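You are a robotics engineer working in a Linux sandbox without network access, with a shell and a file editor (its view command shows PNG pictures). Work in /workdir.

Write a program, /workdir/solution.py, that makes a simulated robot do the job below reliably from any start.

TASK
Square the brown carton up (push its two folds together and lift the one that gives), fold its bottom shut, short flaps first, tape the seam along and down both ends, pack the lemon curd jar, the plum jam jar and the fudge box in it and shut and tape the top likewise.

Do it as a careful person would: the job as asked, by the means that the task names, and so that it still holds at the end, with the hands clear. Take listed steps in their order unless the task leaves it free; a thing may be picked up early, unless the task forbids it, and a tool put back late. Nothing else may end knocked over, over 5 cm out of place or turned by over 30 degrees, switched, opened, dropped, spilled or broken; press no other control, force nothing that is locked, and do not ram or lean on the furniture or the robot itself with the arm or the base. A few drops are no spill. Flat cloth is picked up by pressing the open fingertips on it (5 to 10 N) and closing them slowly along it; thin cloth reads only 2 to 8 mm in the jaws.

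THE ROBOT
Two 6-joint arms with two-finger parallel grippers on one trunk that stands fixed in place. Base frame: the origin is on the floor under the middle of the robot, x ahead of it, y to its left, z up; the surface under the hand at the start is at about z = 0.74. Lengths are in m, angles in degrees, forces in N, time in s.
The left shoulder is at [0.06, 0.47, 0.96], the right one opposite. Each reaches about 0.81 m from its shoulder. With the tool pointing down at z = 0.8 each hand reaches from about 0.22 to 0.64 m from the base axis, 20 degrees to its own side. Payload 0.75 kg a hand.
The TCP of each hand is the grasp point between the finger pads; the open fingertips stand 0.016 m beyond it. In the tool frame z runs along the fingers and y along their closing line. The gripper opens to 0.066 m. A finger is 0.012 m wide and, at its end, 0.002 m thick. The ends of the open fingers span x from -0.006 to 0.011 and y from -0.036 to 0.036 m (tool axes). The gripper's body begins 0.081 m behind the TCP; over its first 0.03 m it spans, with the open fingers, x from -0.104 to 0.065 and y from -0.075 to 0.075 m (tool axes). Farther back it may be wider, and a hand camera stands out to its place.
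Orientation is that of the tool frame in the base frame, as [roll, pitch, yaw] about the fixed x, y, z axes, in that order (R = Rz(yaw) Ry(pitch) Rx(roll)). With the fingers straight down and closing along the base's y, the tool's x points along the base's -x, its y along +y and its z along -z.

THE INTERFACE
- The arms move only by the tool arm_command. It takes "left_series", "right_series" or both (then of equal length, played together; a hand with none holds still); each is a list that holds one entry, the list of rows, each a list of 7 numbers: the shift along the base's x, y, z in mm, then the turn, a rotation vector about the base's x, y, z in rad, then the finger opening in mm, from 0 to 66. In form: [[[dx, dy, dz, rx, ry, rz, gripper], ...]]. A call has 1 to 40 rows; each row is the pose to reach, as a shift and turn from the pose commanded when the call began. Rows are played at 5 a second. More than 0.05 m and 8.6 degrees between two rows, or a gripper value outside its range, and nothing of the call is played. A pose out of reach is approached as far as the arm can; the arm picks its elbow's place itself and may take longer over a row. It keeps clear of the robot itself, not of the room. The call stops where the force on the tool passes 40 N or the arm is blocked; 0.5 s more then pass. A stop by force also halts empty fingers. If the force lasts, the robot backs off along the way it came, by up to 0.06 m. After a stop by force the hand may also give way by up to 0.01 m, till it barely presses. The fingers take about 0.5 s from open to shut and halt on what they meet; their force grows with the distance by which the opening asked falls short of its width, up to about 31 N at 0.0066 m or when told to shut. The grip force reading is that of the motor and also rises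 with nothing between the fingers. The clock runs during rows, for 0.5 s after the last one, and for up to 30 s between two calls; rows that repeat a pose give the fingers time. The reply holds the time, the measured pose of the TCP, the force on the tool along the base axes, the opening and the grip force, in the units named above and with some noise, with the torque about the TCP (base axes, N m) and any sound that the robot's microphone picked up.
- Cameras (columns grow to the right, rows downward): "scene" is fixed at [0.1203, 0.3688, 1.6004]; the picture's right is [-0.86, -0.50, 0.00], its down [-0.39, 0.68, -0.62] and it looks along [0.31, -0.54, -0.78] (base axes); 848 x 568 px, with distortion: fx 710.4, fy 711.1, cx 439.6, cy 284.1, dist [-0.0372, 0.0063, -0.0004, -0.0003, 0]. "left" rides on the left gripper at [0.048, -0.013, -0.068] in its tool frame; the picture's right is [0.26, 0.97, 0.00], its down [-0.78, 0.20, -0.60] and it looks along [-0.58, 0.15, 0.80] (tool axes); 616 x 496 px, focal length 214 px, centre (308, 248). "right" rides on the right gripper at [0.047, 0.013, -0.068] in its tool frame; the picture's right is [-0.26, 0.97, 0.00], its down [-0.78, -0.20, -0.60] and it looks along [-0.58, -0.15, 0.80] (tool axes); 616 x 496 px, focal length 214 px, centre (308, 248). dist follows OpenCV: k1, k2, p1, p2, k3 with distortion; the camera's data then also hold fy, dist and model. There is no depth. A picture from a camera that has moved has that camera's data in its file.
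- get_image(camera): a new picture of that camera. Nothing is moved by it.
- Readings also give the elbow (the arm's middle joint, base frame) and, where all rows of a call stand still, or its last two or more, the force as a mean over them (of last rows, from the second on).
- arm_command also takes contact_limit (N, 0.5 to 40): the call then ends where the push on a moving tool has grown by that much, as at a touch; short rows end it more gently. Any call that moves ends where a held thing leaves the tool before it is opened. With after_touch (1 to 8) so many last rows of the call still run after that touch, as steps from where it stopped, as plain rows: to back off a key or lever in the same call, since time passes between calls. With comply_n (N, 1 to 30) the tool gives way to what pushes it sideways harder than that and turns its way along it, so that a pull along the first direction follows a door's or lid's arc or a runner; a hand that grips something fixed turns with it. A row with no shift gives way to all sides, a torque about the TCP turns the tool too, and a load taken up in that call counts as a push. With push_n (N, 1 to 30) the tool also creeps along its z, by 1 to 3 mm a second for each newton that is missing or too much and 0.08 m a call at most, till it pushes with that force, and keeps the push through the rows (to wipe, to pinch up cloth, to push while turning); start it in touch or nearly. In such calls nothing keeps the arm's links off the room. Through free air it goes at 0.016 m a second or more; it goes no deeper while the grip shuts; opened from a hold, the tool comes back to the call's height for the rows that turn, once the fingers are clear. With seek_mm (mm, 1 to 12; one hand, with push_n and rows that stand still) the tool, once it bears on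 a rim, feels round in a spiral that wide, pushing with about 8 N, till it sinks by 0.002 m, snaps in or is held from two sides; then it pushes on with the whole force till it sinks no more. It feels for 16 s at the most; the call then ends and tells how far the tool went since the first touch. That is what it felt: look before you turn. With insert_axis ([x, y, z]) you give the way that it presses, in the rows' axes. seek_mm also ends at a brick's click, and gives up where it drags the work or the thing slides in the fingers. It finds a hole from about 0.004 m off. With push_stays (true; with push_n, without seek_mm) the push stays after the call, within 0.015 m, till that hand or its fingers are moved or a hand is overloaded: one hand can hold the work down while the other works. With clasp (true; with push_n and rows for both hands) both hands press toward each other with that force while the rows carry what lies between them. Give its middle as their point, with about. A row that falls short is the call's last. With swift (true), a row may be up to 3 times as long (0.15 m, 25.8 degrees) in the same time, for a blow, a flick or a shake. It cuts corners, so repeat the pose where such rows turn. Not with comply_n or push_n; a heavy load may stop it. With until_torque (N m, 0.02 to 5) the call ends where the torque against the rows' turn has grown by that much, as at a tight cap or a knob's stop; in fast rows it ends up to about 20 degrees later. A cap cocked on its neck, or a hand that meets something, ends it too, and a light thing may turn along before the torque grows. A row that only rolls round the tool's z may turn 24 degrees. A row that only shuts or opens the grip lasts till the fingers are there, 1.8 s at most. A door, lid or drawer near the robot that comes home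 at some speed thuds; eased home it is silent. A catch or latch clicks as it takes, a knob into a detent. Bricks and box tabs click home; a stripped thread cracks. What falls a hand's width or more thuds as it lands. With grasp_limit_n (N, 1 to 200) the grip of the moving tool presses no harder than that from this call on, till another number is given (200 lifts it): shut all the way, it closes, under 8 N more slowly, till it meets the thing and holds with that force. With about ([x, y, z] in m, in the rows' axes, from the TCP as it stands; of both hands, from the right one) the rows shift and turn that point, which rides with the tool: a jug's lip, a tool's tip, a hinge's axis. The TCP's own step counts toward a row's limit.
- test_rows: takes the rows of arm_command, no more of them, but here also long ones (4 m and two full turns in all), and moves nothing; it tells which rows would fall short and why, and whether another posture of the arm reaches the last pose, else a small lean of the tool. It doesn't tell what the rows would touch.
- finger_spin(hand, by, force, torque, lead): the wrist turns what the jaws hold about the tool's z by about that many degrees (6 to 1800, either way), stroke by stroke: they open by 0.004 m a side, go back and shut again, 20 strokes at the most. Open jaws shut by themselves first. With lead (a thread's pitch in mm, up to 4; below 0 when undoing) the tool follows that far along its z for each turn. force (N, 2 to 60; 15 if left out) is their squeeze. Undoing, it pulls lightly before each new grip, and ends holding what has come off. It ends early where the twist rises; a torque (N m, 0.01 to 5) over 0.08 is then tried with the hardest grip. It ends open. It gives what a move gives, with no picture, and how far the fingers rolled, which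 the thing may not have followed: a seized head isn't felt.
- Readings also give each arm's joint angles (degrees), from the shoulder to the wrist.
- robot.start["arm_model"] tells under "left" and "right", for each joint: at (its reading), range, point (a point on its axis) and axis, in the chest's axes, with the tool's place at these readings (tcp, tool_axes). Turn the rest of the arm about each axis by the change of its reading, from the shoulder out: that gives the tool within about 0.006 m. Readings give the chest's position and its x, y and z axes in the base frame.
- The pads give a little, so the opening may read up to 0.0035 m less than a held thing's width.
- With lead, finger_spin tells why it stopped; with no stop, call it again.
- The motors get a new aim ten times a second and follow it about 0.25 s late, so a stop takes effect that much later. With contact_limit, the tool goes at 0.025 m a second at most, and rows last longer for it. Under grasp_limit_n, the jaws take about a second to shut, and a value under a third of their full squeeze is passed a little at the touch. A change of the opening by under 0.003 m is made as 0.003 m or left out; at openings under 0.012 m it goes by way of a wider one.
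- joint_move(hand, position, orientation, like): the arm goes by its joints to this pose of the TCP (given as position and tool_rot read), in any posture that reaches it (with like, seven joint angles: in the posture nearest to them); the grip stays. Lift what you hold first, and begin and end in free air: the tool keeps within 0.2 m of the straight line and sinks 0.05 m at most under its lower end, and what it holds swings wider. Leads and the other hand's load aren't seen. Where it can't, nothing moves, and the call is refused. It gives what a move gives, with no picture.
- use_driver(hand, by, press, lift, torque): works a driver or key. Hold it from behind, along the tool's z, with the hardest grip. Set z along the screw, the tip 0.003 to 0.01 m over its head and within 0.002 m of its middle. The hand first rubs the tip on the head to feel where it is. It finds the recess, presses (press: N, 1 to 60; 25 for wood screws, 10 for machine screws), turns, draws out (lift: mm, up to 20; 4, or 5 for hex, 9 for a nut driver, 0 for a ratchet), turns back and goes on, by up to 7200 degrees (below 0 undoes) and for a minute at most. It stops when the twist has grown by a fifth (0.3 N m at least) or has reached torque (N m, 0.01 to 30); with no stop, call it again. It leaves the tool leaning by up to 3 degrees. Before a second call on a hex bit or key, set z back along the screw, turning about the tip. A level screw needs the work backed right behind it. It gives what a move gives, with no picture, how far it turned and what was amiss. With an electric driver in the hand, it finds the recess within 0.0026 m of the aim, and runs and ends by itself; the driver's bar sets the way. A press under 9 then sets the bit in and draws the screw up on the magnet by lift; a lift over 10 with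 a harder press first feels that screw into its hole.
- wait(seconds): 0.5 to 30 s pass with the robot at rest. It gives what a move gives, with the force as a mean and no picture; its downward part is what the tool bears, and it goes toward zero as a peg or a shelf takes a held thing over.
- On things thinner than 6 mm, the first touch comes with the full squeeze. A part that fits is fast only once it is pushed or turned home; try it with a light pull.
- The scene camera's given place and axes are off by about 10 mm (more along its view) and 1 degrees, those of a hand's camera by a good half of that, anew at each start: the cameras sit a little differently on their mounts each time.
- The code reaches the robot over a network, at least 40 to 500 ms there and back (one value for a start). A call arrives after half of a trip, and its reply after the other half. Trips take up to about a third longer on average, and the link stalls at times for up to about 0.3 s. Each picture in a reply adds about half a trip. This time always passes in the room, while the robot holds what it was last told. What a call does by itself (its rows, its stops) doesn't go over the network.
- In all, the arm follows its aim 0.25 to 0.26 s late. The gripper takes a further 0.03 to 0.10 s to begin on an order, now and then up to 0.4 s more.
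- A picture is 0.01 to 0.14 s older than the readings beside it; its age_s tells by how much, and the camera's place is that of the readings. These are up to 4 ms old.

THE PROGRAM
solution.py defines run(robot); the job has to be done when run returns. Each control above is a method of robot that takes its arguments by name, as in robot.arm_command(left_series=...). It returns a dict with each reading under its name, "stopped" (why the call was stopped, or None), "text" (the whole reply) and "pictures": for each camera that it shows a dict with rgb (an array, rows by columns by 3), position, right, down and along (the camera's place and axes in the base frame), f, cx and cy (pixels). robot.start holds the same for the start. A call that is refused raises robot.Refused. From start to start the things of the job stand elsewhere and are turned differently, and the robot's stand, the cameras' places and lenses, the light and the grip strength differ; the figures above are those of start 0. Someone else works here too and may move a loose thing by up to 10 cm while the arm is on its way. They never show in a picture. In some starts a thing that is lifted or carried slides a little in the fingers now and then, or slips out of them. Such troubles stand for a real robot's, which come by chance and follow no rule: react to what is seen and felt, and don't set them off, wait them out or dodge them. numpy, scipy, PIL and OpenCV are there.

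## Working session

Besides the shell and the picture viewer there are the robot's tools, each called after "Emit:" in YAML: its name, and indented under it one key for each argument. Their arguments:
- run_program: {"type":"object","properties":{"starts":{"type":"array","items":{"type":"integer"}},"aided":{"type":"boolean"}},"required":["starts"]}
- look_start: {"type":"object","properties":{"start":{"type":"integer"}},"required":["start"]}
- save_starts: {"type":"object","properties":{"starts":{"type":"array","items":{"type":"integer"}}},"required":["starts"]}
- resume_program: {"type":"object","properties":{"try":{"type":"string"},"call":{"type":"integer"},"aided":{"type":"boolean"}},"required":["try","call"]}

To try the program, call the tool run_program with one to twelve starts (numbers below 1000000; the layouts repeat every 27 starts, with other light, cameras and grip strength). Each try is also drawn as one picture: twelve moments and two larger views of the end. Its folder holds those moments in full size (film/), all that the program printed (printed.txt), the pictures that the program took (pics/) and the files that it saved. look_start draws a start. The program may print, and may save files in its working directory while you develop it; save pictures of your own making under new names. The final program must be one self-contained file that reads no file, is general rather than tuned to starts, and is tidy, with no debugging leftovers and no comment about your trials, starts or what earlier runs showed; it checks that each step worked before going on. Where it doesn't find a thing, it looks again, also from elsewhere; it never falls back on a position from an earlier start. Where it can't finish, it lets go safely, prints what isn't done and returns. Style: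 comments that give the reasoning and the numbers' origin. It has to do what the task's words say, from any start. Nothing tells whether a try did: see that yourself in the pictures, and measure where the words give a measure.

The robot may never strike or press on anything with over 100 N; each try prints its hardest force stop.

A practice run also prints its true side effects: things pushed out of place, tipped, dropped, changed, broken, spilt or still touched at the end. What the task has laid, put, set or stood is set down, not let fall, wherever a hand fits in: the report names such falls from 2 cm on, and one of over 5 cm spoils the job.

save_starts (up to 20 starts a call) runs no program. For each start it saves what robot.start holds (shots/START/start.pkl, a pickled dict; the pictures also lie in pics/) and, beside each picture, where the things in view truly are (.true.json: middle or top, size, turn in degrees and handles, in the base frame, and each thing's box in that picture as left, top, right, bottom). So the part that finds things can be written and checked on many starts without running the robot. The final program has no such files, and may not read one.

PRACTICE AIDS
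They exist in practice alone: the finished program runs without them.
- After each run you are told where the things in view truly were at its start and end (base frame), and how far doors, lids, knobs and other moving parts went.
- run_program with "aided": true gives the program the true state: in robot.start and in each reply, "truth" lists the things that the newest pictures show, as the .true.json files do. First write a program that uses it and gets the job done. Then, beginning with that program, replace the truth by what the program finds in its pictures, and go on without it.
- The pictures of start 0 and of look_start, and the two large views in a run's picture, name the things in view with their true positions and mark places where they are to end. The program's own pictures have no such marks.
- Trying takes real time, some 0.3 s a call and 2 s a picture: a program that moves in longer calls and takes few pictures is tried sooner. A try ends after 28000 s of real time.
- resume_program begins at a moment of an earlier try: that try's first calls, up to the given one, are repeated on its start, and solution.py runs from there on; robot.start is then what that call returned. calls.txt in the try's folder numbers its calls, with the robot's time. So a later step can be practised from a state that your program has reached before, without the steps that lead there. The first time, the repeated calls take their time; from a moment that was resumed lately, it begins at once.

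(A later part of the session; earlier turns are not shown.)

View /workdir/v/a.png

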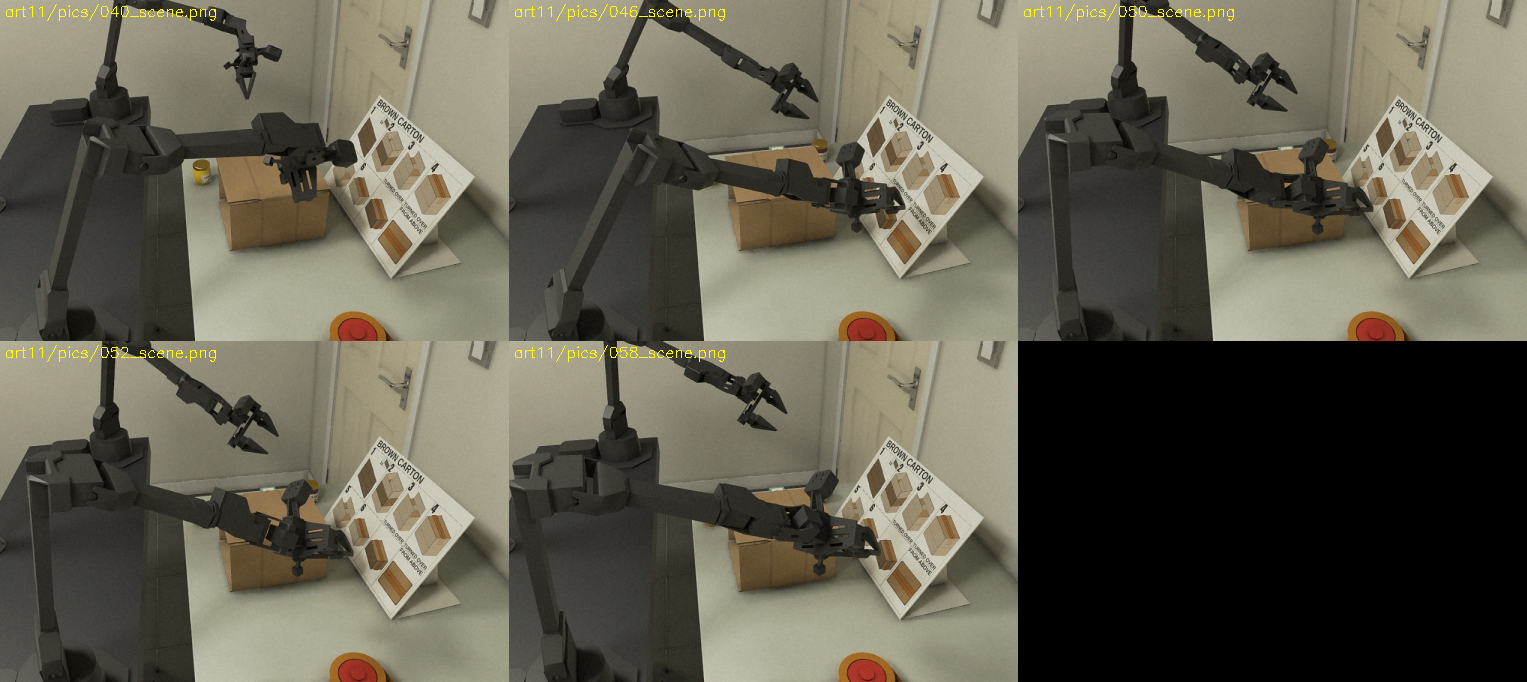

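```bash
cd /workdir; ls; ls dev; wc -l dev/*.py; cat dev/lib0.py
```

```text
__pycache__
dev
pics
runs
shots
solution.py
start0
v
e1.py
e2.py
e3.py
e4.py
e5.py
e6.py
e7.py
fitk.py
harness.py
last.sh
lib0.py
mk.sh
mock.py
mockr.py
mont.py
see.sh
viz.py
zoom.py
   25 dev/e1.py
   36 dev/e2.py
   46 dev/e3.py
   17 dev/e4.py
   47 dev/e5.py
   38 dev/e6.py
   28 dev/e7.py
   16 dev/fitk.py
   52 dev/harness.py
  186 dev/lib0.py
   49 dev/mock.py
   11 dev/mockr.py
   19 dev/mont.py
   11 dev/viz.py
   10 dev/zoom.py
  591 total
import numpy as np, cv2, time, json, pickle
from scipy.spatial.transform import Rotation as Rot, Slerp
np.set_printoptions(precision=4, suppress=True, linewidth=160)
def unit(v):
    v=np.asarray(v,float); return v/np.linalg.norm(v)
def frame(z,y):
    z=unit(z); y=np.asarray(y,float); y=unit(y-z*(y@z)); return np.column_stack([np.cross(y,z),y,z])
def rot(axis,deg): return Rot.from_rotvec(unit(axis)*np.radians(deg)).as_matrix()
DOWN=frame([0,0,-1],[0,1,0])
LOG=[]
class Bot:
    def __init__(s,robot):
        s.r=robot; s.last=robot.start; s.n=0
        s.grip={h:min(66,robot.start[h+'_gripper_width']*1000) for h in('left','right')}
        s.cmd={h:s.pose(h) for h in('left','right')}
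    def pose(s,h):
        return np.array(s.last[h+'_position'],float),Rot.from_euler('xyz',s.last[h+'_tool_rot'],degrees=True).as_matrix()
    def take(s,r):
        if 'left_position' in r: s.last=r
        s.n+=1
        return r
    def show(s,tag=''):
        r=s.last
        for h in('left','right'):
            print(f"[{s.n}] {tag} t={r['time']} {h[0]} p={r[h+'_position']} rot={r[h+'_tool_rot']} F={r[h+'_wrist_force']} w={r[h+'_gripper_width']} ff={r[h+'_finger_force']} q={r[h+'_joint angles']} err={(s.pose(h)[0]-s.cmd[h][0])*1000}")
        if r.get('stopped'): print('   STOPPED',r['stopped'])
    def truth(s,r=None,sub=''):
        for t in (r or s.last).get('truth',[]):
            if sub in t['name']: print('    ',{k:v for k,v in t.items() if k not in('box','moves','shut_open')})
    def pic(s,cam):
        r=s.take(s.r.get_image(camera=cam)); return r
    def go(s,left=None,right=None,v=0.2,w=35,hold=0,**kw):
        """left/right: list of (p,R,grip) way points"""
        ways={h:x for h,x in(('left',left),('right',right)) if x is not None}
        ways={h:(x if isinstance(x,list) else [x]) for h,x in ways.items()}
        n=max(len(x) for x in ways.values())
        cur={h:(s.cmd[h][0],s.cmd[h][1],s.grip[h]) for h in ways}
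        rows={h:[] for h in ways}
        for i in range(n):
            nxt={}
            k=1
            for h in ways:
                t=ways[h][min(i,len(ways[h])-1)]
                t=tuple(t)+(None,)*(3-len(t))
                t=tuple(cur[h][j] if t[j] is None else t[j] for j in range(3))
                nxt[h]=(np.array(t[0],float),t[1],t[2])
                d=np.linalg.norm(nxt[h][0]-cur[h][0]); a=np.degrees(Rot.from_matrix(nxt[h][1]@cur[h][1].T).magnitude())
                k=max(k,int(np.ceil(max(d/(v*0.2),a/(w*0.2))-1e-6)))
            for h in ways:
                rv=Rot.from_matrix(nxt[h][1]@cur[h][1].T).as_rotvec()
                for j in range(1,k+1):
                    f=j/k
                    rows[h].append((cur[h][0]+f*(nxt[h][0]-cur[h][0]),Rot.from_rotvec(rv*f).as_matrix()@cur[h][1],nxt[h][2]))
            cur=nxt
        for h in ways: rows[h]+= [rows[h][-1]]*hold
        N=len(next(iter(rows.values())))
        for a in range(0,N,40):
            args={}
            for h in ways:
                p0,R0=s.cmd[h]
                args[h+'_series']=[[[*map(float,(p-p0)*1000),*map(float,Rot.from_matrix(R@R0.T).as_rotvec()),float(g)] for p,R,g in rows[h][a:a+40]]]
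            r=s.take(s.r.arm_command(**args,**kw))
            for h in ways:
                p,R,g=rows[h][a:a+40][-1]
                s.cmd[h]=(p,R); s.grip[h]=g
            if r['stopped']:
                print('STOP:',r['stopped'])
                for h in SIDE: s.cmd[h]=s.pose(h)
                break
            LOG.append(({k:v for k,v in r.items() if k!='pictures'},dict(s.cmd)))
            pickle.dump(LOG,open('log.pkl','wb'))
        return r
SIDE={'left':1,'right':-1}
def Rz(a): c,s=np.cos(a),np.sin(a); return np.array([[c,-s,0],[s,c,0],[0,0,1]])
def Ry(a): c,s=np.cos(a),np.sin(a); return np.array([[c,0,s],[0,1,0],[-s,0,c]])
def fk(h,q):
    q=np.radians(q); m=-SIDE[h]
    A=Rz(m*q[0]); p=np.array([0.06,0.47*SIDE[h],0.96])+A@Ry(q[1])@[0.06,0,0.3]
    B=A@Ry(q[1]+q[3]); p=p+B@[0,0,0.3]
    R=B@Rz(m*q[4])@Ry(q[5])@Rz(m*q[6])
    return p+R@[0,0,0.1997],R
def ik(h,p,R,flip=None):
    if flip is None:
        q=ik(h,p,R,False)
        return q if q is None or abs(q[4])<=90 else ik(h,p,R,True)
    m=-SIDE[h]; w=np.asarray(p)-R@[0,0,0.1997]-[0.06,0.47*SIDE[h],0.96]
    hd=np.arctan2(w[1],w[0]); r=np.hypot(w[0],w[1]); d=np.hypot(r,w[2]); a=np.hypot(.06,.3); off=np.arctan2(.06,.3)
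    c=(d*d-a*a-.09)/(2*a*.3)
    if abs(c)>1: return None
    e=np.arccos(c); q2=np.arctan2(r,w[2])-np.arctan2(.3*np.sin(e),a+.3*c)-off; q4=e+off
    W=(Rz(hd)@Ry(q2+q4)).T@R
    s=-1 if flip else 1
    q6=s*np.arccos(np.clip(W[2,2],-1,1)); q5=np.arctan2(s*W[1,2],s*W[0,2]); q7=np.arctan2(s*W[2,1],-s*W[2,0])
    return np.degrees([m*hd,q2,0,q4,m*q5,q6,m*q7])
def T(r,name):
    for t in r.get('truth',[]):
        if t['name']==name: return t
def state(r):
    o=''
    for t in r.get('truth',[]):
        n=t['name']
        if n=='brown carton': o+=f"C{t['centre']} yaw{t['yaw']} tilt{t['tilt']} "
        elif 'now' in t and (abs(t['now'])>1) and 'back wall' not in n: o+=''.join(w[0] for w in n.split()[2:])+f"={t['now']:.0f} "
    return o
def brief(b,tag,hs=('left','right')):
    r=b.last; o=f"[{b.n}] {tag} t={r['time']} "
    for h in hs:
        o+=f"{h[0]}: p={np.round(np.array(r[h+'_position'])*1000).astype(int)} e={np.round((b.pose(h)[0]-b.cmd[h][0])*1000).astype(int)} F={np.round(r[h+'_wrist_force']).astype(int)} w={r[h+'_gripper_width']*1000:.0f} "
    extra=[l for l in r['text'].split('\n') if l and not l.startswith(("left","right","time","chest","stops so far"))]
    print(o,state(r),*extra)

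def jac(h,q):
    p,R=fk(h,q); J=np.zeros((6,7))
    for i in (0,1,3,4,5,6):
        d=np.array(q,float); d[i]+=0.01; p2,R2=fk(h,d)
        J[:3,i]=(p2-p)/np.radians(.01); J[3:,i]=Rot.from_matrix(R2@R.T).as_rotvec()/np.radians(.01)
    return J
KJ=np.array([68,140,1,250,40,55,5.])
def loaded(h,p,R,F,M=(0,0,0)):
    q=ik(h,p,R); tau=jac(h,q).T@np.r_[F,M]
    return fk(h,q+np.degrees(tau/KJ))
Z=np.array([0,0,1.])
def look(h,campos,target,up):
    al=unit(np.array(target)-campos); ri=unit(np.cross(al,up)); dn=np.cross(al,ri); s=SIDE[h]
    C=np.column_stack([ri,dn,al])
    T=np.column_stack([[s*0.26,0.97,0],[-0.78,s*0.2,-0.6],[-0.58,s*0.15,0.8]])
    u,_,vt=np.linalg.svd(C@T.T); R=u@vt
    return campos-R@np.array([0.047,-s*0.013,-0.068]),R
def qnow(b,h):
    q=np.array(b.last[h+'_joint angles'],float); return q
def jpath(h,q0,q1,step=7):
    n=int(np.ceil(np.abs(np.array(q1)-q0).max()/step))+1
    return [fk(h,np.array(q0)+(np.array(q1)-q0)*(i+1)/n) for i in range(n)]
def thing(b,name):
    t=T(b.last,name)
    return None if t is None else {k:t[k] for k in('centre','yaw','tilt','size','handles') if k in t}
from scipy.optimize import least_squares
def gun_truth(b,guess):
    t=T(b.last,'red tape gun')
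    if t is None: return None
    c=np.array(t['centre']); hd=np.array(t['handles'][0])
    def res(v):
        G=Rot.from_rotvec(v).as_matrix()@guess
        yaw=np.degrees(np.arctan2(G[1,0],G[0,0])); w=np.hypot(G[0,0],G[1,0])
        return np.r_[(c+G@[-0.093,-0.0174,0]-hd)*1000*2,np.degrees(np.arccos(G[2,2]))-t['tilt'],w*((yaw-t['yaw']+180)%360-180),v*0.5]
    v=least_squares(res,np.zeros(3)).x
    return c,Rot.from_rotvec(v).as_matrix()@guess
LO=np.array([-175,-104,-1,2,-175,-105,-175]);HI=np.array([175,70,1,178,175,126,175])
def ikn(h,p,R,ref):
    c=[ik(h,p,R,f) for f in (False,True)]
    if c[0] is None: raise RuntimeError(f'{h} out of reach {p}')
    return min(c,key=lambda q:np.abs(q-ref).sum()+1000*((q<LO)|(q>HI)).any())
def jgo(b,left=None,right=None,grip=None,**kw):
    W={}
    Q={h:(ikn(h,*b.cmd[h],qnow(b,h)),t if len(t)==7 else ikn(h,t[0],t[1],qnow(b,h))) for h,t in (('left',left),('right',right)) if t is not None}
    n=max(int(np.abs(a-c).max()/5)+1 for a,c in Q.values())
    for h,(a,c) in Q.items():
        t=left if h=='left' else right
        W[h]=[fk(h,a+(c-a)*(i+1)/n)+((t[2],) if len(t)==3 else ()) for i in range(n)]
    return b.go(**W,w=42.9,v=0.245,**kw)
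def carton(b):
    """centre, u, n from truth"""
    C=T(b.last,'brown carton'); print('   carton',{k:C[k] for k in('centre','yaw','tilt')})
    return C
def plan(h,poses,ref=None):
    """start joints on the wrist branch that keeps all poses within limits"""
    best=None
    for f in (False,True):
        q=ik(h,poses[0][0],poses[0][1],f); q0=q; m=1e9
        if q is None: raise RuntimeError(f'{h} reach {poses[0][0]}')
        for P in poses:
            c=[ik(h,P[0],P[1],g) for g in (False,True)]
            if c[0] is None: raise RuntimeError(f'{h} reach {P[0]}')
            q=min([q+(x-q+180)%360-180 for x in c],key=lambda x:np.abs(x-q).max())
            m=min(m,np.delete(np.minimum(q-LO,HI-q),2).min())
        sc=min(m,15)-(0 if ref is None else np.abs(q0-ref).max()/100)
        if best is None or sc>best[0]: best=(sc,q0,m)
    if best[2]<3: print('!! margin',h,best[2])
    return best[1]
def tube(b):
    """centre of tube, axis along long walls, from truth"""
    W={n:T(b.last,'brown carton'+n) for n in ('',' back wall',' left wall',' right wall')}
    f=np.array(W['']['centre']); k=np.array(W[' back wall']['centre']) if W[' back wall'] else None
    l,r=W[' left wall'],W[' right wall']
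    c=(f+k)/2 if k is not None else (np.array(l['centre'])+r['centre'])/2
    a=np.radians(W['']['yaw']); return c,np.array([np.cos(a),np.sin(a),0])
```

```bash
cd /workdir; cat dev/mk.sh; cat dev/see.sh; cat dev/e3.py; cat dev/e6.py; cat dev/e7.py; cat dev/e5.py
```

```text
#!/bin/bash
# mk.sh "files" [try call]
cd /workdir
( cat $1; if [ -n "$2" ]; then echo "RESUME=('$2',$3)"; else echo "RESUME=None"; fi; cat dev/harness.py ) > solution.py
python3 -m py_compile solution.py
#!/bin/bash
# see.sh cols scale : print out.txt of newest run (live part) and montage of its pictures
cd /workdir; d=$(ls -d runs/* | tail -1); echo $d
if grep -q "live from here" $d/out.txt; then sed -n '/live from here/,$p' $d/out.txt; else cat $d/out.txt; fi
f=$(ls $d/pics/*.png | grep -v /000_); [ -n "$f" ] && python3 dev/mont.py v/a.png ${1:-3} ${2:-1} $f
Z=np.array([0,0,1.])
def alpha(b):
    for n in ('left','right'):
        t=T(b.last,f'brown carton {n} wall')
        if t: return t['now']
    return 180-T(b.last,'brown carton back wall')['now']
def square(b):
    C=T(b.last,'brown carton'); c=np.array(C['centre']); a=np.radians(C['yaw'])
    u=np.array([np.cos(a),np.sin(a),0]); n=np.cross(Z,u); c[2]=0.74
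    LF=c-0.105*u; H=c+0.105*u; RF=H+0.15*u
    th=np.radians(38)
    RL=frame(u*np.sin(th)-Z*np.cos(th),-Z)
    RR=frame(-u*np.sin(th)-Z*np.cos(th),Z)
    tipL=RL@[0.003,0,0.016]; tipR=RR@[0.003,0,0.016]
    pl=LF-0.012*u-tipL; pr=RF+0.016*u-tipR
    b.go(left=[(pl+0.15*Z,RL,0),(pl+0.03*Z,RL)],right=[(pr+0.15*Z,RR,0),(pr+0.03*Z,RR)]); brief(b,'above')
    b.go(left=(pl-0.002*Z,RL),right=(pr-0.006*Z,RR),v=0.03); brief(b,f'down')
    zl=b.pose('left')[0][2]; zr=b.pose('right')[0][2]
    b.pic('scene')
    pl[2]=zl+0.0007; pr[2]=zr+0.0062
    def servo(tl,tr,k=3):
        for i in range(k):
            b.go(left=(b.cmd['left'][0]+(tl-b.pose('left')[0]),RL),right=(b.cmd['right'][0]+(tr-b.pose('right')[0]),RR),v=0.03)
    servo(pl+0.002*Z,pr+0.002*Z,2)
    pl=pl+0.010*u; pr=pr-0.012*u
    servo(pl,pr)
    ol=b.cmd['left'][0]-b.pose('left')[0]; orr=b.cmd['right'][0]-b.pose('right')[0]
    for F,up in ((8,0),(8,0.02),(11,0.02),(14,0.02),(17,0.02),(19,0.02)):
        b.go(left=loaded('left',pl+ol*Z,RL,F*u),right=loaded('right',pr+orr*Z+up*Z,RR,-F*u),v=0.03); brief(b,f'F {F} {up}')
        if alpha(b)>4: break
    arc=lambda al: pr+0.15*(u*(np.cos(np.radians(al))-1)+Z*np.sin(np.radians(al)))
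    for al,F in ((15,11),(30,8),(45,6),(60,5),(75,4),(86,3)):
        t=arc(al)
        b.go(left=loaded('left',pl,RL,F*u),right=loaded('right',t,RR,-F*unit(t-pl)),v=0.05); brief(b,f'al {al}')
    b.go(left=loaded('left',pl,RL,2*u),right=loaded('right',t,RR,-4*Z-3*u),v=0.05); brief(b,f'press')
    b.go(left=[(pl-0.02*u+0.01*Z,RL)],v=0.03); brief(b,f'left off')
    b.go(left=[(pl-0.04*u+0.1*Z,RL),(pl-0.15*u+0.25*Z,RL)]); brief(b,f'left off')
    for al in (95,105):
        t=arc(al); b.go(right=loaded('right',t,RR,-4*unit(t-arc(0)+0.15*u)-2*u),v=0.05); brief(b,f'al {al}')
    for al in (115,125,135,143,150):
        t=arc(al); b.go(right=loaded('right',t,RR,-7*Z-1.5*u),v=0.05); brief(b,f'al {al}')
    b.pic('scene')
    b.go(right=[(arc(al)+0.01*Z,RR) for al in (135,120,105,90)]+[(arc(80)+0.03*Z,RR),(arc(70)+0.1*Z,RR)],v=0.05); brief(b,'off')
    b.pic('scene')
def run0(robot):
    b=Bot(robot); square(b)
def clasp_pose(c,u,m,half,tilt,gap=0):
    """tools on the end walls; m: carton axis along which tool +x lies; tilt toward m"""
    out={}
    for h in SIDE:
        d=u*SIDE[h]; b_=np.radians(tilt)
        z=d*np.cos(b_)+m*np.sin(b_); x=m*np.cos(b_)-d*np.sin(b_); R=np.column_stack([x,np.cross(z,x),z])
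        edge=0.0025-0.0085*np.clip(tilt/8,-1,1)
        out[h]=(c-d*(half+gap)-R@[edge,0,0.016],R)
    return out
def squeeze(P,u,F):
    return {h:loaded(h,*P[h],F*u*SIDE[h]) for h in P}
def flip1(b):
    C=T(b.last,'brown carton'); c=np.array(C['centre']); a=np.radians(C['yaw'])
    u=np.array([np.cos(a),np.sin(a),0]); c[2]=0.74+0.10; n=np.cross(Z,u); F=6
    P=clasp_pose(c,u,n,0.1085,0,0.02)
    for h in P: print(h,ik(h,*P[h]))
    Q={h:plan(h,[(P[h][0]+0.10*Z-0.02*u*SIDE[h],P[h][1]),P[h]]+[clasp_pose(np.array([0.37,-0.08,0.9]),u,rot([0,1,0],a)@n,0.1085,0)[h] for a in (0,30,60,90)],qnow(b,h)) for h in P}; print(Q)
    b.grip=dict(left=66,right=66); jgo(b,**Q); brief(b,'over'); print(qnow(b,'left'),qnow(b,'right'))
    b.go(**P); brief(b,'beside')
    P=clasp_pose(c,u,n,0.1085,0); b.go(**P,v=0.05); brief(b,'touch')
    b.go(**squeeze(P,u,F),v=0.05); brief(b,'squeeze')
    b.pic('scene')
    b.go(**squeeze(clasp_pose(c+0.04*Z,u,n,0.1085,0),u,F),v=0.05); brief(b,'lift')
    c1=np.array([0.39,-0.08,0.74+0.17]); u1=np.array([0,-1.,0]); n=np.cross(Z,u1)
    b.go(**squeeze(clasp_pose(c1,u1,n,0.1085,0),u1,F),v=0.08); brief(b,'lift')
    b.pic('scene')
    W=[squeeze(clasp_pose(c1,u1,rot([0,1,0],a)@n,0.1085,0),u1,F) for a in range(6,91,6)]
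    b.go(**{h:[w[h] for w in W] for h in SIDE}); brief(b,'turned')
    b.pic('scene'); m=-Z
    c1[2]=0.74+0.1245+0.01
    b.go(**squeeze(clasp_pose(c1,u1,m,0.1085,0),u1,F),v=0.05); brief(b,'down')
    c1[2]=0.74+0.1245-0.005
    b.go(**squeeze(clasp_pose(c1,u1,m,0.1085,0),u1,F),v=0.05); brief(b,'down')
    b.go(**clasp_pose(c1,u1,m,0.1085,0,0.02),v=0.05); brief(b,'release')
    b.go(**clasp_pose(c1+0.1*Z,u1,m,0.1085,0,0.05),v=0.1); brief(b,'up')
    b.pic('scene'); b.take(b.r.wait(seconds=0.5))
def run(robot):
    b=Bot(robot); square(b); flip1(b); b.truth(sub='wall')
def yaw90(b,goal):
    c,u=tube(b); n=np.cross(Z,u); print('tube',c,u)
    p=c-0.0767*n; p[2]=0.972; R=frame(-Z,-n)
    W=[]
    for f in np.linspace(0,1,12):
        Q=rot(Z,f*np.degrees(np.arctan2(n[0],n[1]))); cc=c+(goal-c)*f; q=cc+Q@(p-c); q[2]=p[2]; W.append((q,Q@R))
    jgo(b,left=(np.array([0.33,0.2,1.05]),DOWN),right=plan('right',[(p+0.07*Z,R)]+W,qnow(b,'right'))); brief(b,'over')
    b.go(right=(p,R,40),v=0.1); brief(b,'down')
    b.go(right=(b.cmd['right'][0]+p-b.pose('right')[0],R,0),hold=2); brief(b,'shut')
    d=b.cmd['right'][0]-p
    b.go(right=[(q+d,Q) for q,Q in W],v=0.1,w=30); brief(b,'turned')
    b.go(right=(None,None,40),hold=2); b.go(right=(W[-1][0]+0.07*Z,None)); brief(b,'off'); b.pic('scene')
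def shorts(b):
    c,u=tube(b); print('tube',c,u); u=u*np.sign(u[0]); n=np.cross(Z,u)
    for sg in (1,-1):
        out=sg*u; H=c+0.105*out; H[2]=0.909
        R=frame(-Z+0.25*u*(sg>0),-u)
        tip=R@[0.0025,0,0.016]
        pt=lambda a,r: (H+r*(Z*np.cos(np.radians(a))-out*np.sin(np.radians(a)))-tip,R,0)
        W=[pt(-25,0.068),pt(0,0.062),pt(25,0.058),pt(50,0.055),pt(75,0.05),pt(100,0.045),pt(120,0.04),pt(135,0.04)]
        jgo(b,right=plan('right',[(W[0][0]+0.05*Z,R)]+W,qnow(b,'right')))
        for w in W:
            b.go(right=w,v=0.08); brief(b,'fold',('right',))
        b.pic('scene')
        b.go(right=(W[-1][0]+0.15*Z,R),v=0.15); brief(b,'off',('right',))
    b.pic('scene')
def run(robot):
    b=Bot(robot); square(b); flip1(b); yaw90(b,np.array([0.35,-0.11,0])); shorts(b)
GX=-0.050; GY=-0.0174
RG=np.array([0.141,-0.050,0])
class Gun: pass
gun=Gun(); gun.R=rot([0,1,0],-54)@np.diag([1,-1,-1.]); gun.p=gun.R@[-GX,-GY,0]
def gunR(s,lean):
    gx=-Z*np.cos(np.radians(lean))-s*np.sin(np.radians(lean)); gz=np.cross(Z,s)
    return np.column_stack([gx,np.cross(gz,gx),gz])
def gunpose(P,s,lean):
    G=gunR(s,lean); R=G@gun.R.T; return P-G@RG-R@gun.p,R
def info(b,tag,cal=False):
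    r=b.last; p,R=b.pose('right'); g=gun_truth(b,R@gun.R)
    o=f"[{b.n}] {tag} t={r['time']} e={np.round((p-b.cmd['right'][0])*1000)} er={np.round(Rot.from_matrix(R@b.cmd['right'][1].T).as_rotvec(degrees=True))} F={np.round(r['right_wrist_force'])} M={r['right_moment']} w={r['right_gripper_width']*1000:.1f} ff={r['right_finger_force']} roller est {np.round((p+R@(gun.p+gun.R@RG))*1000)}"
    if g:
        c,G=g; o+=f" true {np.round((c+G@RG)*1000)} slip {np.round(Rot.from_matrix((R@gun.R).T@G).as_rotvec(degrees=True))}"
        if cal: gun.R=R.T@G; gun.p=R.T@(c-p); o+=f' CAL {gun.p} {Rot.from_matrix(gun.R@np.diag([1,-1,-1.])).as_rotvec(degrees=True)}'
    extra=[l for l in r['text'].split('\n') if l and not l.startswith(("left","right","time","chest","stops so far"))]
    print(o,state(r),*extra)
    for t in b.last.get('truth',[]):
        if 'tape' in t['name'] and t['name']!='red tape gun': print('      ',t)
def fetch(b):
    G=T(b.last,'red tape gun')
    g=np.array(G['centre']); a=np.radians(G['yaw']); gx=np.array([np.cos(a),np.sin(a),0]); gy=np.cross(Z,gx)
    R=frame(-Z,-gy); p=g+GX*gx+GY*gy; p[2]=0.766
    b.go(right=jpath('right',qnow(b,'right'),ik('right',p+0.12*Z,R)),w=42)
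    b.go(right=(p+0.04*Z,R,50))
    for i in range(2): b.go(right=(b.cmd['right'][0]+p-b.pose('right')[0],R,50),v=0.05)
    b.go(right=(None,R,0),hold=2); b.pic('right'); info(b,'shut')
    b.go(right=[(p+0.19*(np.sin(a)*Z+(1-np.cos(a))*gx),R) for a in np.radians([15,30,45,56])]+[(p+0.08*gx+0.28*Z,R)],v=0.1); info(b,'lift')
    b.take(b.r.wait(seconds=1)); info(b,'lift')
def run(robot):
    b=Bot(robot)
    fetch(b)
    L=look('left',np.array([0.37,-0.03,0.87]),[0.37,-0.25,0.85],-Z)
    s=np.array([-1.,0,0]); P=np.array([0.46,-0.27,0.7515+0.0125])
    A=gunpose(P+0.08*Z,s,20); print(ik('right',*A))
    b.go(right=jpath('right',ik('right',*b.cmd['right']),ik('right',*A)),left=jpath('left',qnow(b,'left'),ik('left',*L)),w=42)
    b.pic('left'); b.pic('right'); b.take(b.r.wait(seconds=0.5)); info(b,'upright',True)
    L=look('left',np.array([0.37,0.10,0.87]),[0.37,-0.12,0.85],-Z)
    P=np.array([0.385,-0.105,0.761])
    b.go(left=L,right=gunpose(P+0.06*Z,s,10))
    for lean,d in ((10,1),(45,1),(62,1),(45,-1),(-30,-1)):
        b.go(right=gunpose(P+0.04*Z,s,lean),v=0.1); info(b,f'over {lean}')
        b.go(right=gunpose(P-0.015*Z,s,lean),v=0.05,hold=5); info(b,f'press {lean}')
        b.pic('left')
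        b.go(right=gunpose(P-0.015*Z+0.05*s*d,s,lean),v=0.05); info(b,f'along {lean}')
        b.go(right=gunpose(P+0.04*Z+0.05*s*d,s,lean),v=0.05); info(b,f'up {lean}')
        b.pic('left')
```

```bash
cd /workdir; cat dev/harness.py; cat dev/mock.py; cat dev/viz.py; ls runs; ls runs/017_start11; cat shots/11/pics/000_scene.true.json | head -120
```

```text
# ---------------- practice harness (not part of the final program) ----------------
import pickle as _pk, builtins as _bi, traceback as _tb, os as _os
_out=open('out.txt','w',buffering=1)
def print(*a,**k): _bi.print(*a,file=_out,**k)
def _pack(r):
    r=dict(r)
    if 'pictures' in r: r['pictures']={c:dict(p,rgb=cv2.imencode('.png',p['rgb'],[cv2.IMWRITE_PNG_COMPRESSION,1])[1]) for c,p in r['pictures'].items()}
    return r
def _unpack(r):
    r=dict(r)
    if 'pictures' in r: r['pictures']={c:dict(p,rgb=cv2.imdecode(p['rgb'],1)) for c,p in r['pictures'].items()}
    return r
def _load(d):
    L=[]
    with open(d+'/rec.pkl','rb') as f:
        while True:
            try: L.append(_pk.load(f))
            except EOFError: return L
def _same(a,b):
    if isinstance(a,dict): return a.keys()==b.keys() and all(_same(a[k],b[k]) for k in a)
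    if isinstance(a,(str,bool)) or a is None: return a==b
    return np.shape(a)==np.shape(b) and np.allclose(a,b,atol=0.05)
class _Rec:
    def __init__(s,robot,resume):
        s.r=robot; s.Refused=robot.Refused; s.f=open('rec.pkl','wb'); s.n=0; s.old=[]
        s.start=robot.start
        if resume:
            s.old=_load('/workdir/runs/'+resume[0])[:resume[1]+1]; s.start=_unpack(s.old[0][2])
        _pk.dump(('start',{},_pack(s.start)),s.f)
    def __getattr__(s,name):
        def call(**kw):
            s.n+=1
            if s.n<len(s.old):
                nm,k,r=s.old[s.n]
                if nm!=name: raise RuntimeError(f'replay differs at call {s.n}: {nm} / {name}')
                if not _same(k,kw): print(f'!! replay args differ at call {s.n}')
                _pk.dump((nm,k,r),s.f); s.f.flush()
                if s.n==len(s.old)-1: print('======== live from here')
                return _unpack(r)
            try: r=getattr(s.r,name)(**kw)
            except s.Refused as e:
                s.n-=1; print('REFUSED',name,e); raise
            _pk.dump((name,kw,_pack(r)),s.f); s.f.flush()
            return r
        return call
_run=run
def run(robot):
    global REC
    REC=_Rec(robot,RESUME)
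    try: _run(REC)
    except Exception: print(_tb.format_exc()); _bi.print(_tb.format_exc()[-600:])
"""mock.py start : dry-run solution.py kinematically (perfect tracking), checks limits"""
import sys,pickle,os,numpy as np,json,importlib.util,io
from scipy.spatial.transform import Rotation as Rot
sys.path.insert(0,'/workdir/dev'); import lib0
LO=np.array([-175,-104,-1,2,-175,-105,-175]);HI=np.array([175,70,1,178,175,126,175])
class Refused(Exception): pass
class Mock:
    Refused=Refused
    def __init__(s,start):
        s.start=start; s.cur=dict(start); s.n=0; s.t=0
        s.P={h:(np.array(start[h+'_position']),Rot.from_euler('xyz',start[h+'_tool_rot'],degrees=True).as_matrix()) for h in('left','right')}
        s.q={h:np.array(start[h+'_joint angles'],float) for h in s.P}
    def rep(s):
        r=dict(s.cur); r['stopped']=None; r['text']=''; r['time']=round(s.t,1); return r
    def arm_command(s,**kw):
        s.n+=1
        for h in s.P:
            if h+'_series' not in kw: continue
            rows=np.array(kw[h+'_series'][0]); p0,R0=s.P[h]; pp,Rp=p0,R0; bad=set()
            assert 1<=len(rows)<=40
            for r in rows:
                p=p0+r[:3]/1000; R=Rot.from_rotvec(r[3:6]).as_matrix()@R0
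                d=Rot.from_matrix(Rp.T@R); a=np.degrees(d.magnitude())
                if np.linalg.norm(p-pp)>0.0501 or a>8.61: bad.add(f'step {np.linalg.norm(p-pp):.3f} {a:.1f}')
                c=[lib0.ik(h,p,R,f) for f in(0,1)]
                if c[0] is None: bad.add('reach')
                else:
                    un=[s.q[h]+(q-s.q[h]+180)%360-180 for q in c]
                    q=min(un,key=lambda q:np.abs(q-s.q[h]).max())
                    if np.abs(q-s.q[h]).max()>35: bad.add(f'jump {np.abs(q-s.q[h]).max():.0f}')
                    for i in np.nonzero((q<LO)|(q>HI))[0]: bad.add(f'q{i+1} limit')
                    if q[3]<35: bad.add('stretched')
                    s.q[h]=q
                pp,Rp=p,R
            s.P[h]=(p,R); s.cur[h+'_position']=list(p); s.cur[h+'_tool_rot']=list(Rot.from_matrix(R).as_euler('xyz',degrees=True)); s.cur[h+'_joint angles']=list(np.round(s.q[h]).astype(int).tolist()); s.cur[h+'_gripper_width']=rows[-1,6]/1000
            if bad: print('MOCK call',s.n,h,bad,np.round(s.q[h]),file=sys.stderr)
        s.t+=0.5+0.2*len(rows)
        return s.rep()
    def get_image(s,camera): s.n+=1; return dict(stopped=None,text='',pictures={camera:s.start['pictures'][camera]},truth=s.start['truth'])
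    def wait(s,seconds): s.n+=1; s.t+=seconds; return s.rep()
if __name__=='__main__':
    st=sys.argv[1]; start=pickle.load(open(f'/workdir/shots/{st}/start.pkl','rb')); L={}
    for c in('scene','left','right'):
        for t in json.load(open(f'/workdir/shots/{st}/pics/000_{c}.true.json'))['things']: L[t['name']]=t
    start['truth']=list(L.values())
    os.makedirs('/tmp/mock',exist_ok=True); os.chdir('/tmp/mock')
    src=open('/workdir/solution.py').read(); g={}
    import re; src=re.sub(r'\nRESUME=.*','\nRESUME=None',src)
    exec(compile(src,'solution.py','exec'),g); m=Mock(start); g['run'](m); print('mock done',m.n,'calls',round(m.t),'s')
import json,cv2,numpy as np
def loadcam(f):
    d=json.load(open(f.replace('.png','.json')))
    d={k:(np.array(v,float) if isinstance(v,list) else v) for k,v in d.items()}
    d['rgb']=cv2.imread(f)[:,:,::-1].copy(); return d
def proj(c,P):
    P=np.atleast_2d(P)-c['position']; z=P@c['along']; x=P@c['right']/z; y=P@c['down']/z
    if 'dist' in c:
        k1,k2,p1,p2,k3=c['dist']; r=x*x+y*y; g=1+k1*r+k2*r*r+k3*r**3
        x,y=x*g+2*p1*x*y+p2*(r+2*x*x),y*g+p1*(r+2*y*y)+2*p2*x*y
    return np.stack([c['cx']+c['f']*x,c['cy']+c.get('fy',c['f'])*y],-1)
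003_start1
004_start1
005_start1
006_start1
007_start1
008_start1
009_start1
010_start11
011_start24
012_start24
013_start24
014_start24
015_start24
016_start24
017_start11
018_start11
019_start11
020_start11
calls.txt
film
film.png
log.pkl
out.txt
pics
printed.txt
rec.pkl
solution.py
{"time_s": 0.0, "things": [{"name": "brown carton", "centre": [0.494, -0.057, 0.742], "size": [0.21, 0.096, 0.004], "yaw": -88.0, "tilt": 0, "foot_top_z": [0.74, 0.743]}, {"name": "lemon curd jar", "centre": [0.336, 0.157, 0.772], "size": [0.053, 0.053, 0.064], "yaw": 67.0, "tilt": 0, "foot_top_z": [0.74, 0.804], "box": [321, 265, 353, 310]}, {"name": "brown carton inside", "top": [0.452, -0.058, 0.818], "size": [0.198, 0.138], "yaw": -88.0}, {"name": "plum jam jar", "centre": [0.69, 0.217, 0.772], "size": [0.053, 0.053, 0.064], "yaw": 40.0, "tilt": 0, "foot_top_z": [0.74, 0.804], "box": [503, 231, 532, 272]}, {"name": "fudge box", "centre": [0.558, 0.223, 0.757], "size": [0.09, 0.05, 0.035], "yaw": 90.0, "tilt": 0, "foot_top_z": [0.74, 0.775], "box": [434, 243, 468, 284]}, {"name": "brown carton left bottom flap", "centre": [0.411, -0.029, 0.748], "handles": [[0.382, -0.054, 0.749]], "moves": "turns", "axis": [0.03, -1.0, 0.03], "pivot": [0.449, -0.028, 0.748], "now": 0.0, "shut_open": [90.0, 0.0], "box": [364, 329, 424, 389]}, {"name": "brown carton front bottom flap", "centre": [0.408, -0.06, 0.742], "handles": [[0.377, -0.027, 0.742]], "moves": "turns", "axis": [-0.03, 1.0, 0.0], "pivot": [0.446, -0.058, 0.742], "now": 0.0, "shut_open": [90.0, 0.0], "box": [362, 337, 422, 421]}, {"name": "brown carton back bottom flap", "centre": [0.413, -0.209, 0.751], "handles": [[0.384, -0.244, 0.751]], "moves": "turns", "axis": [0.03, -1.0, 0.0], "pivot": [0.451, -0.208, 0.751], "now": 0.0, "shut_open":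 [90.0, 0.0], "box": [375, 384, 452, 494]}, {"name": "brown carton left wall", "centre": [0.493, -0.027, 0.748], "moves": "turns", "axis": [-1.0, -0.03, 0.0], "pivot": [0.496, -0.102, 0.749], "now": 2.0, "shut_open": [90.0, 0.0], "box": [406, 322, 480, 382]}, {"name": "brown carton right bottom flap", "centre": [0.418, -0.239, 0.744], "handles": [[0.387, -0.216, 0.744]], "moves": "turns", "axis": [-0.03, 1.0, -0.03], "pivot": [0.456, -0.238, 0.744], "now": -0.0, "shut_open": [90.0, 0.0], "box": [400, 484, 453, 495]}, {"name": "brown carton back wall", "centre": [0.499, -0.207, 0.751], "moves": "turns", "axis": [-1.0, -0.03, 0.0], "pivot": [0.503, -0.311, 0.749], "now": 178.0, "shut_open": [90.0, 0.0], "box": [422, 374, 523, 486]}, {"name": "brown carton left top flap", "centre": [0.576, -0.024, 0.748], "handles": [[0.606, -0.023, 0.748]], "moves": "turns", "axis": [-0.03, 1.0, -0.03], "pivot": [0.538, -0.025, 0.748], "now": 0.0, "shut_open": [90.0, 0.0], "box": [458, 317, 525, 374]}, {"name": "brown carton right wall", "centre": [0.5, -0.237, 0.744], "moves": "turns", "axis": [-1.0, -0.03, 0.0], "pivot": [0.498, -0.162, 0.743], "now": 2.0, "shut_open": [90.0, 0.0], "box": [456, 475, 520, 487]}, {"name": "brown carton front top flap", "centre": [0.581, -0.054, 0.742], "handles": [[0.61, -0.053, 0.742]], "moves": "turns", "axis": [0.03, -1.0, 0.0], "pivot": [0.543, -0.055, 0.742], "now": 0.0, "shut_open": [90.0, 0.0], "box": [482, 318, 526, 375]}, {"name": "brown carton back top flap", "centre": [0.586, -0.204, 0.751], "handles": [[0.615, -0.203, 0.751]], "moves": "turns", "axis": [-0.03, 1.0, 0.0], "pivot": [0.547, -0.205, 0.751], "now": 0.0, "shut_open": [90.0, 0.0], "box": [483, 369, 574, 472]}]}
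```

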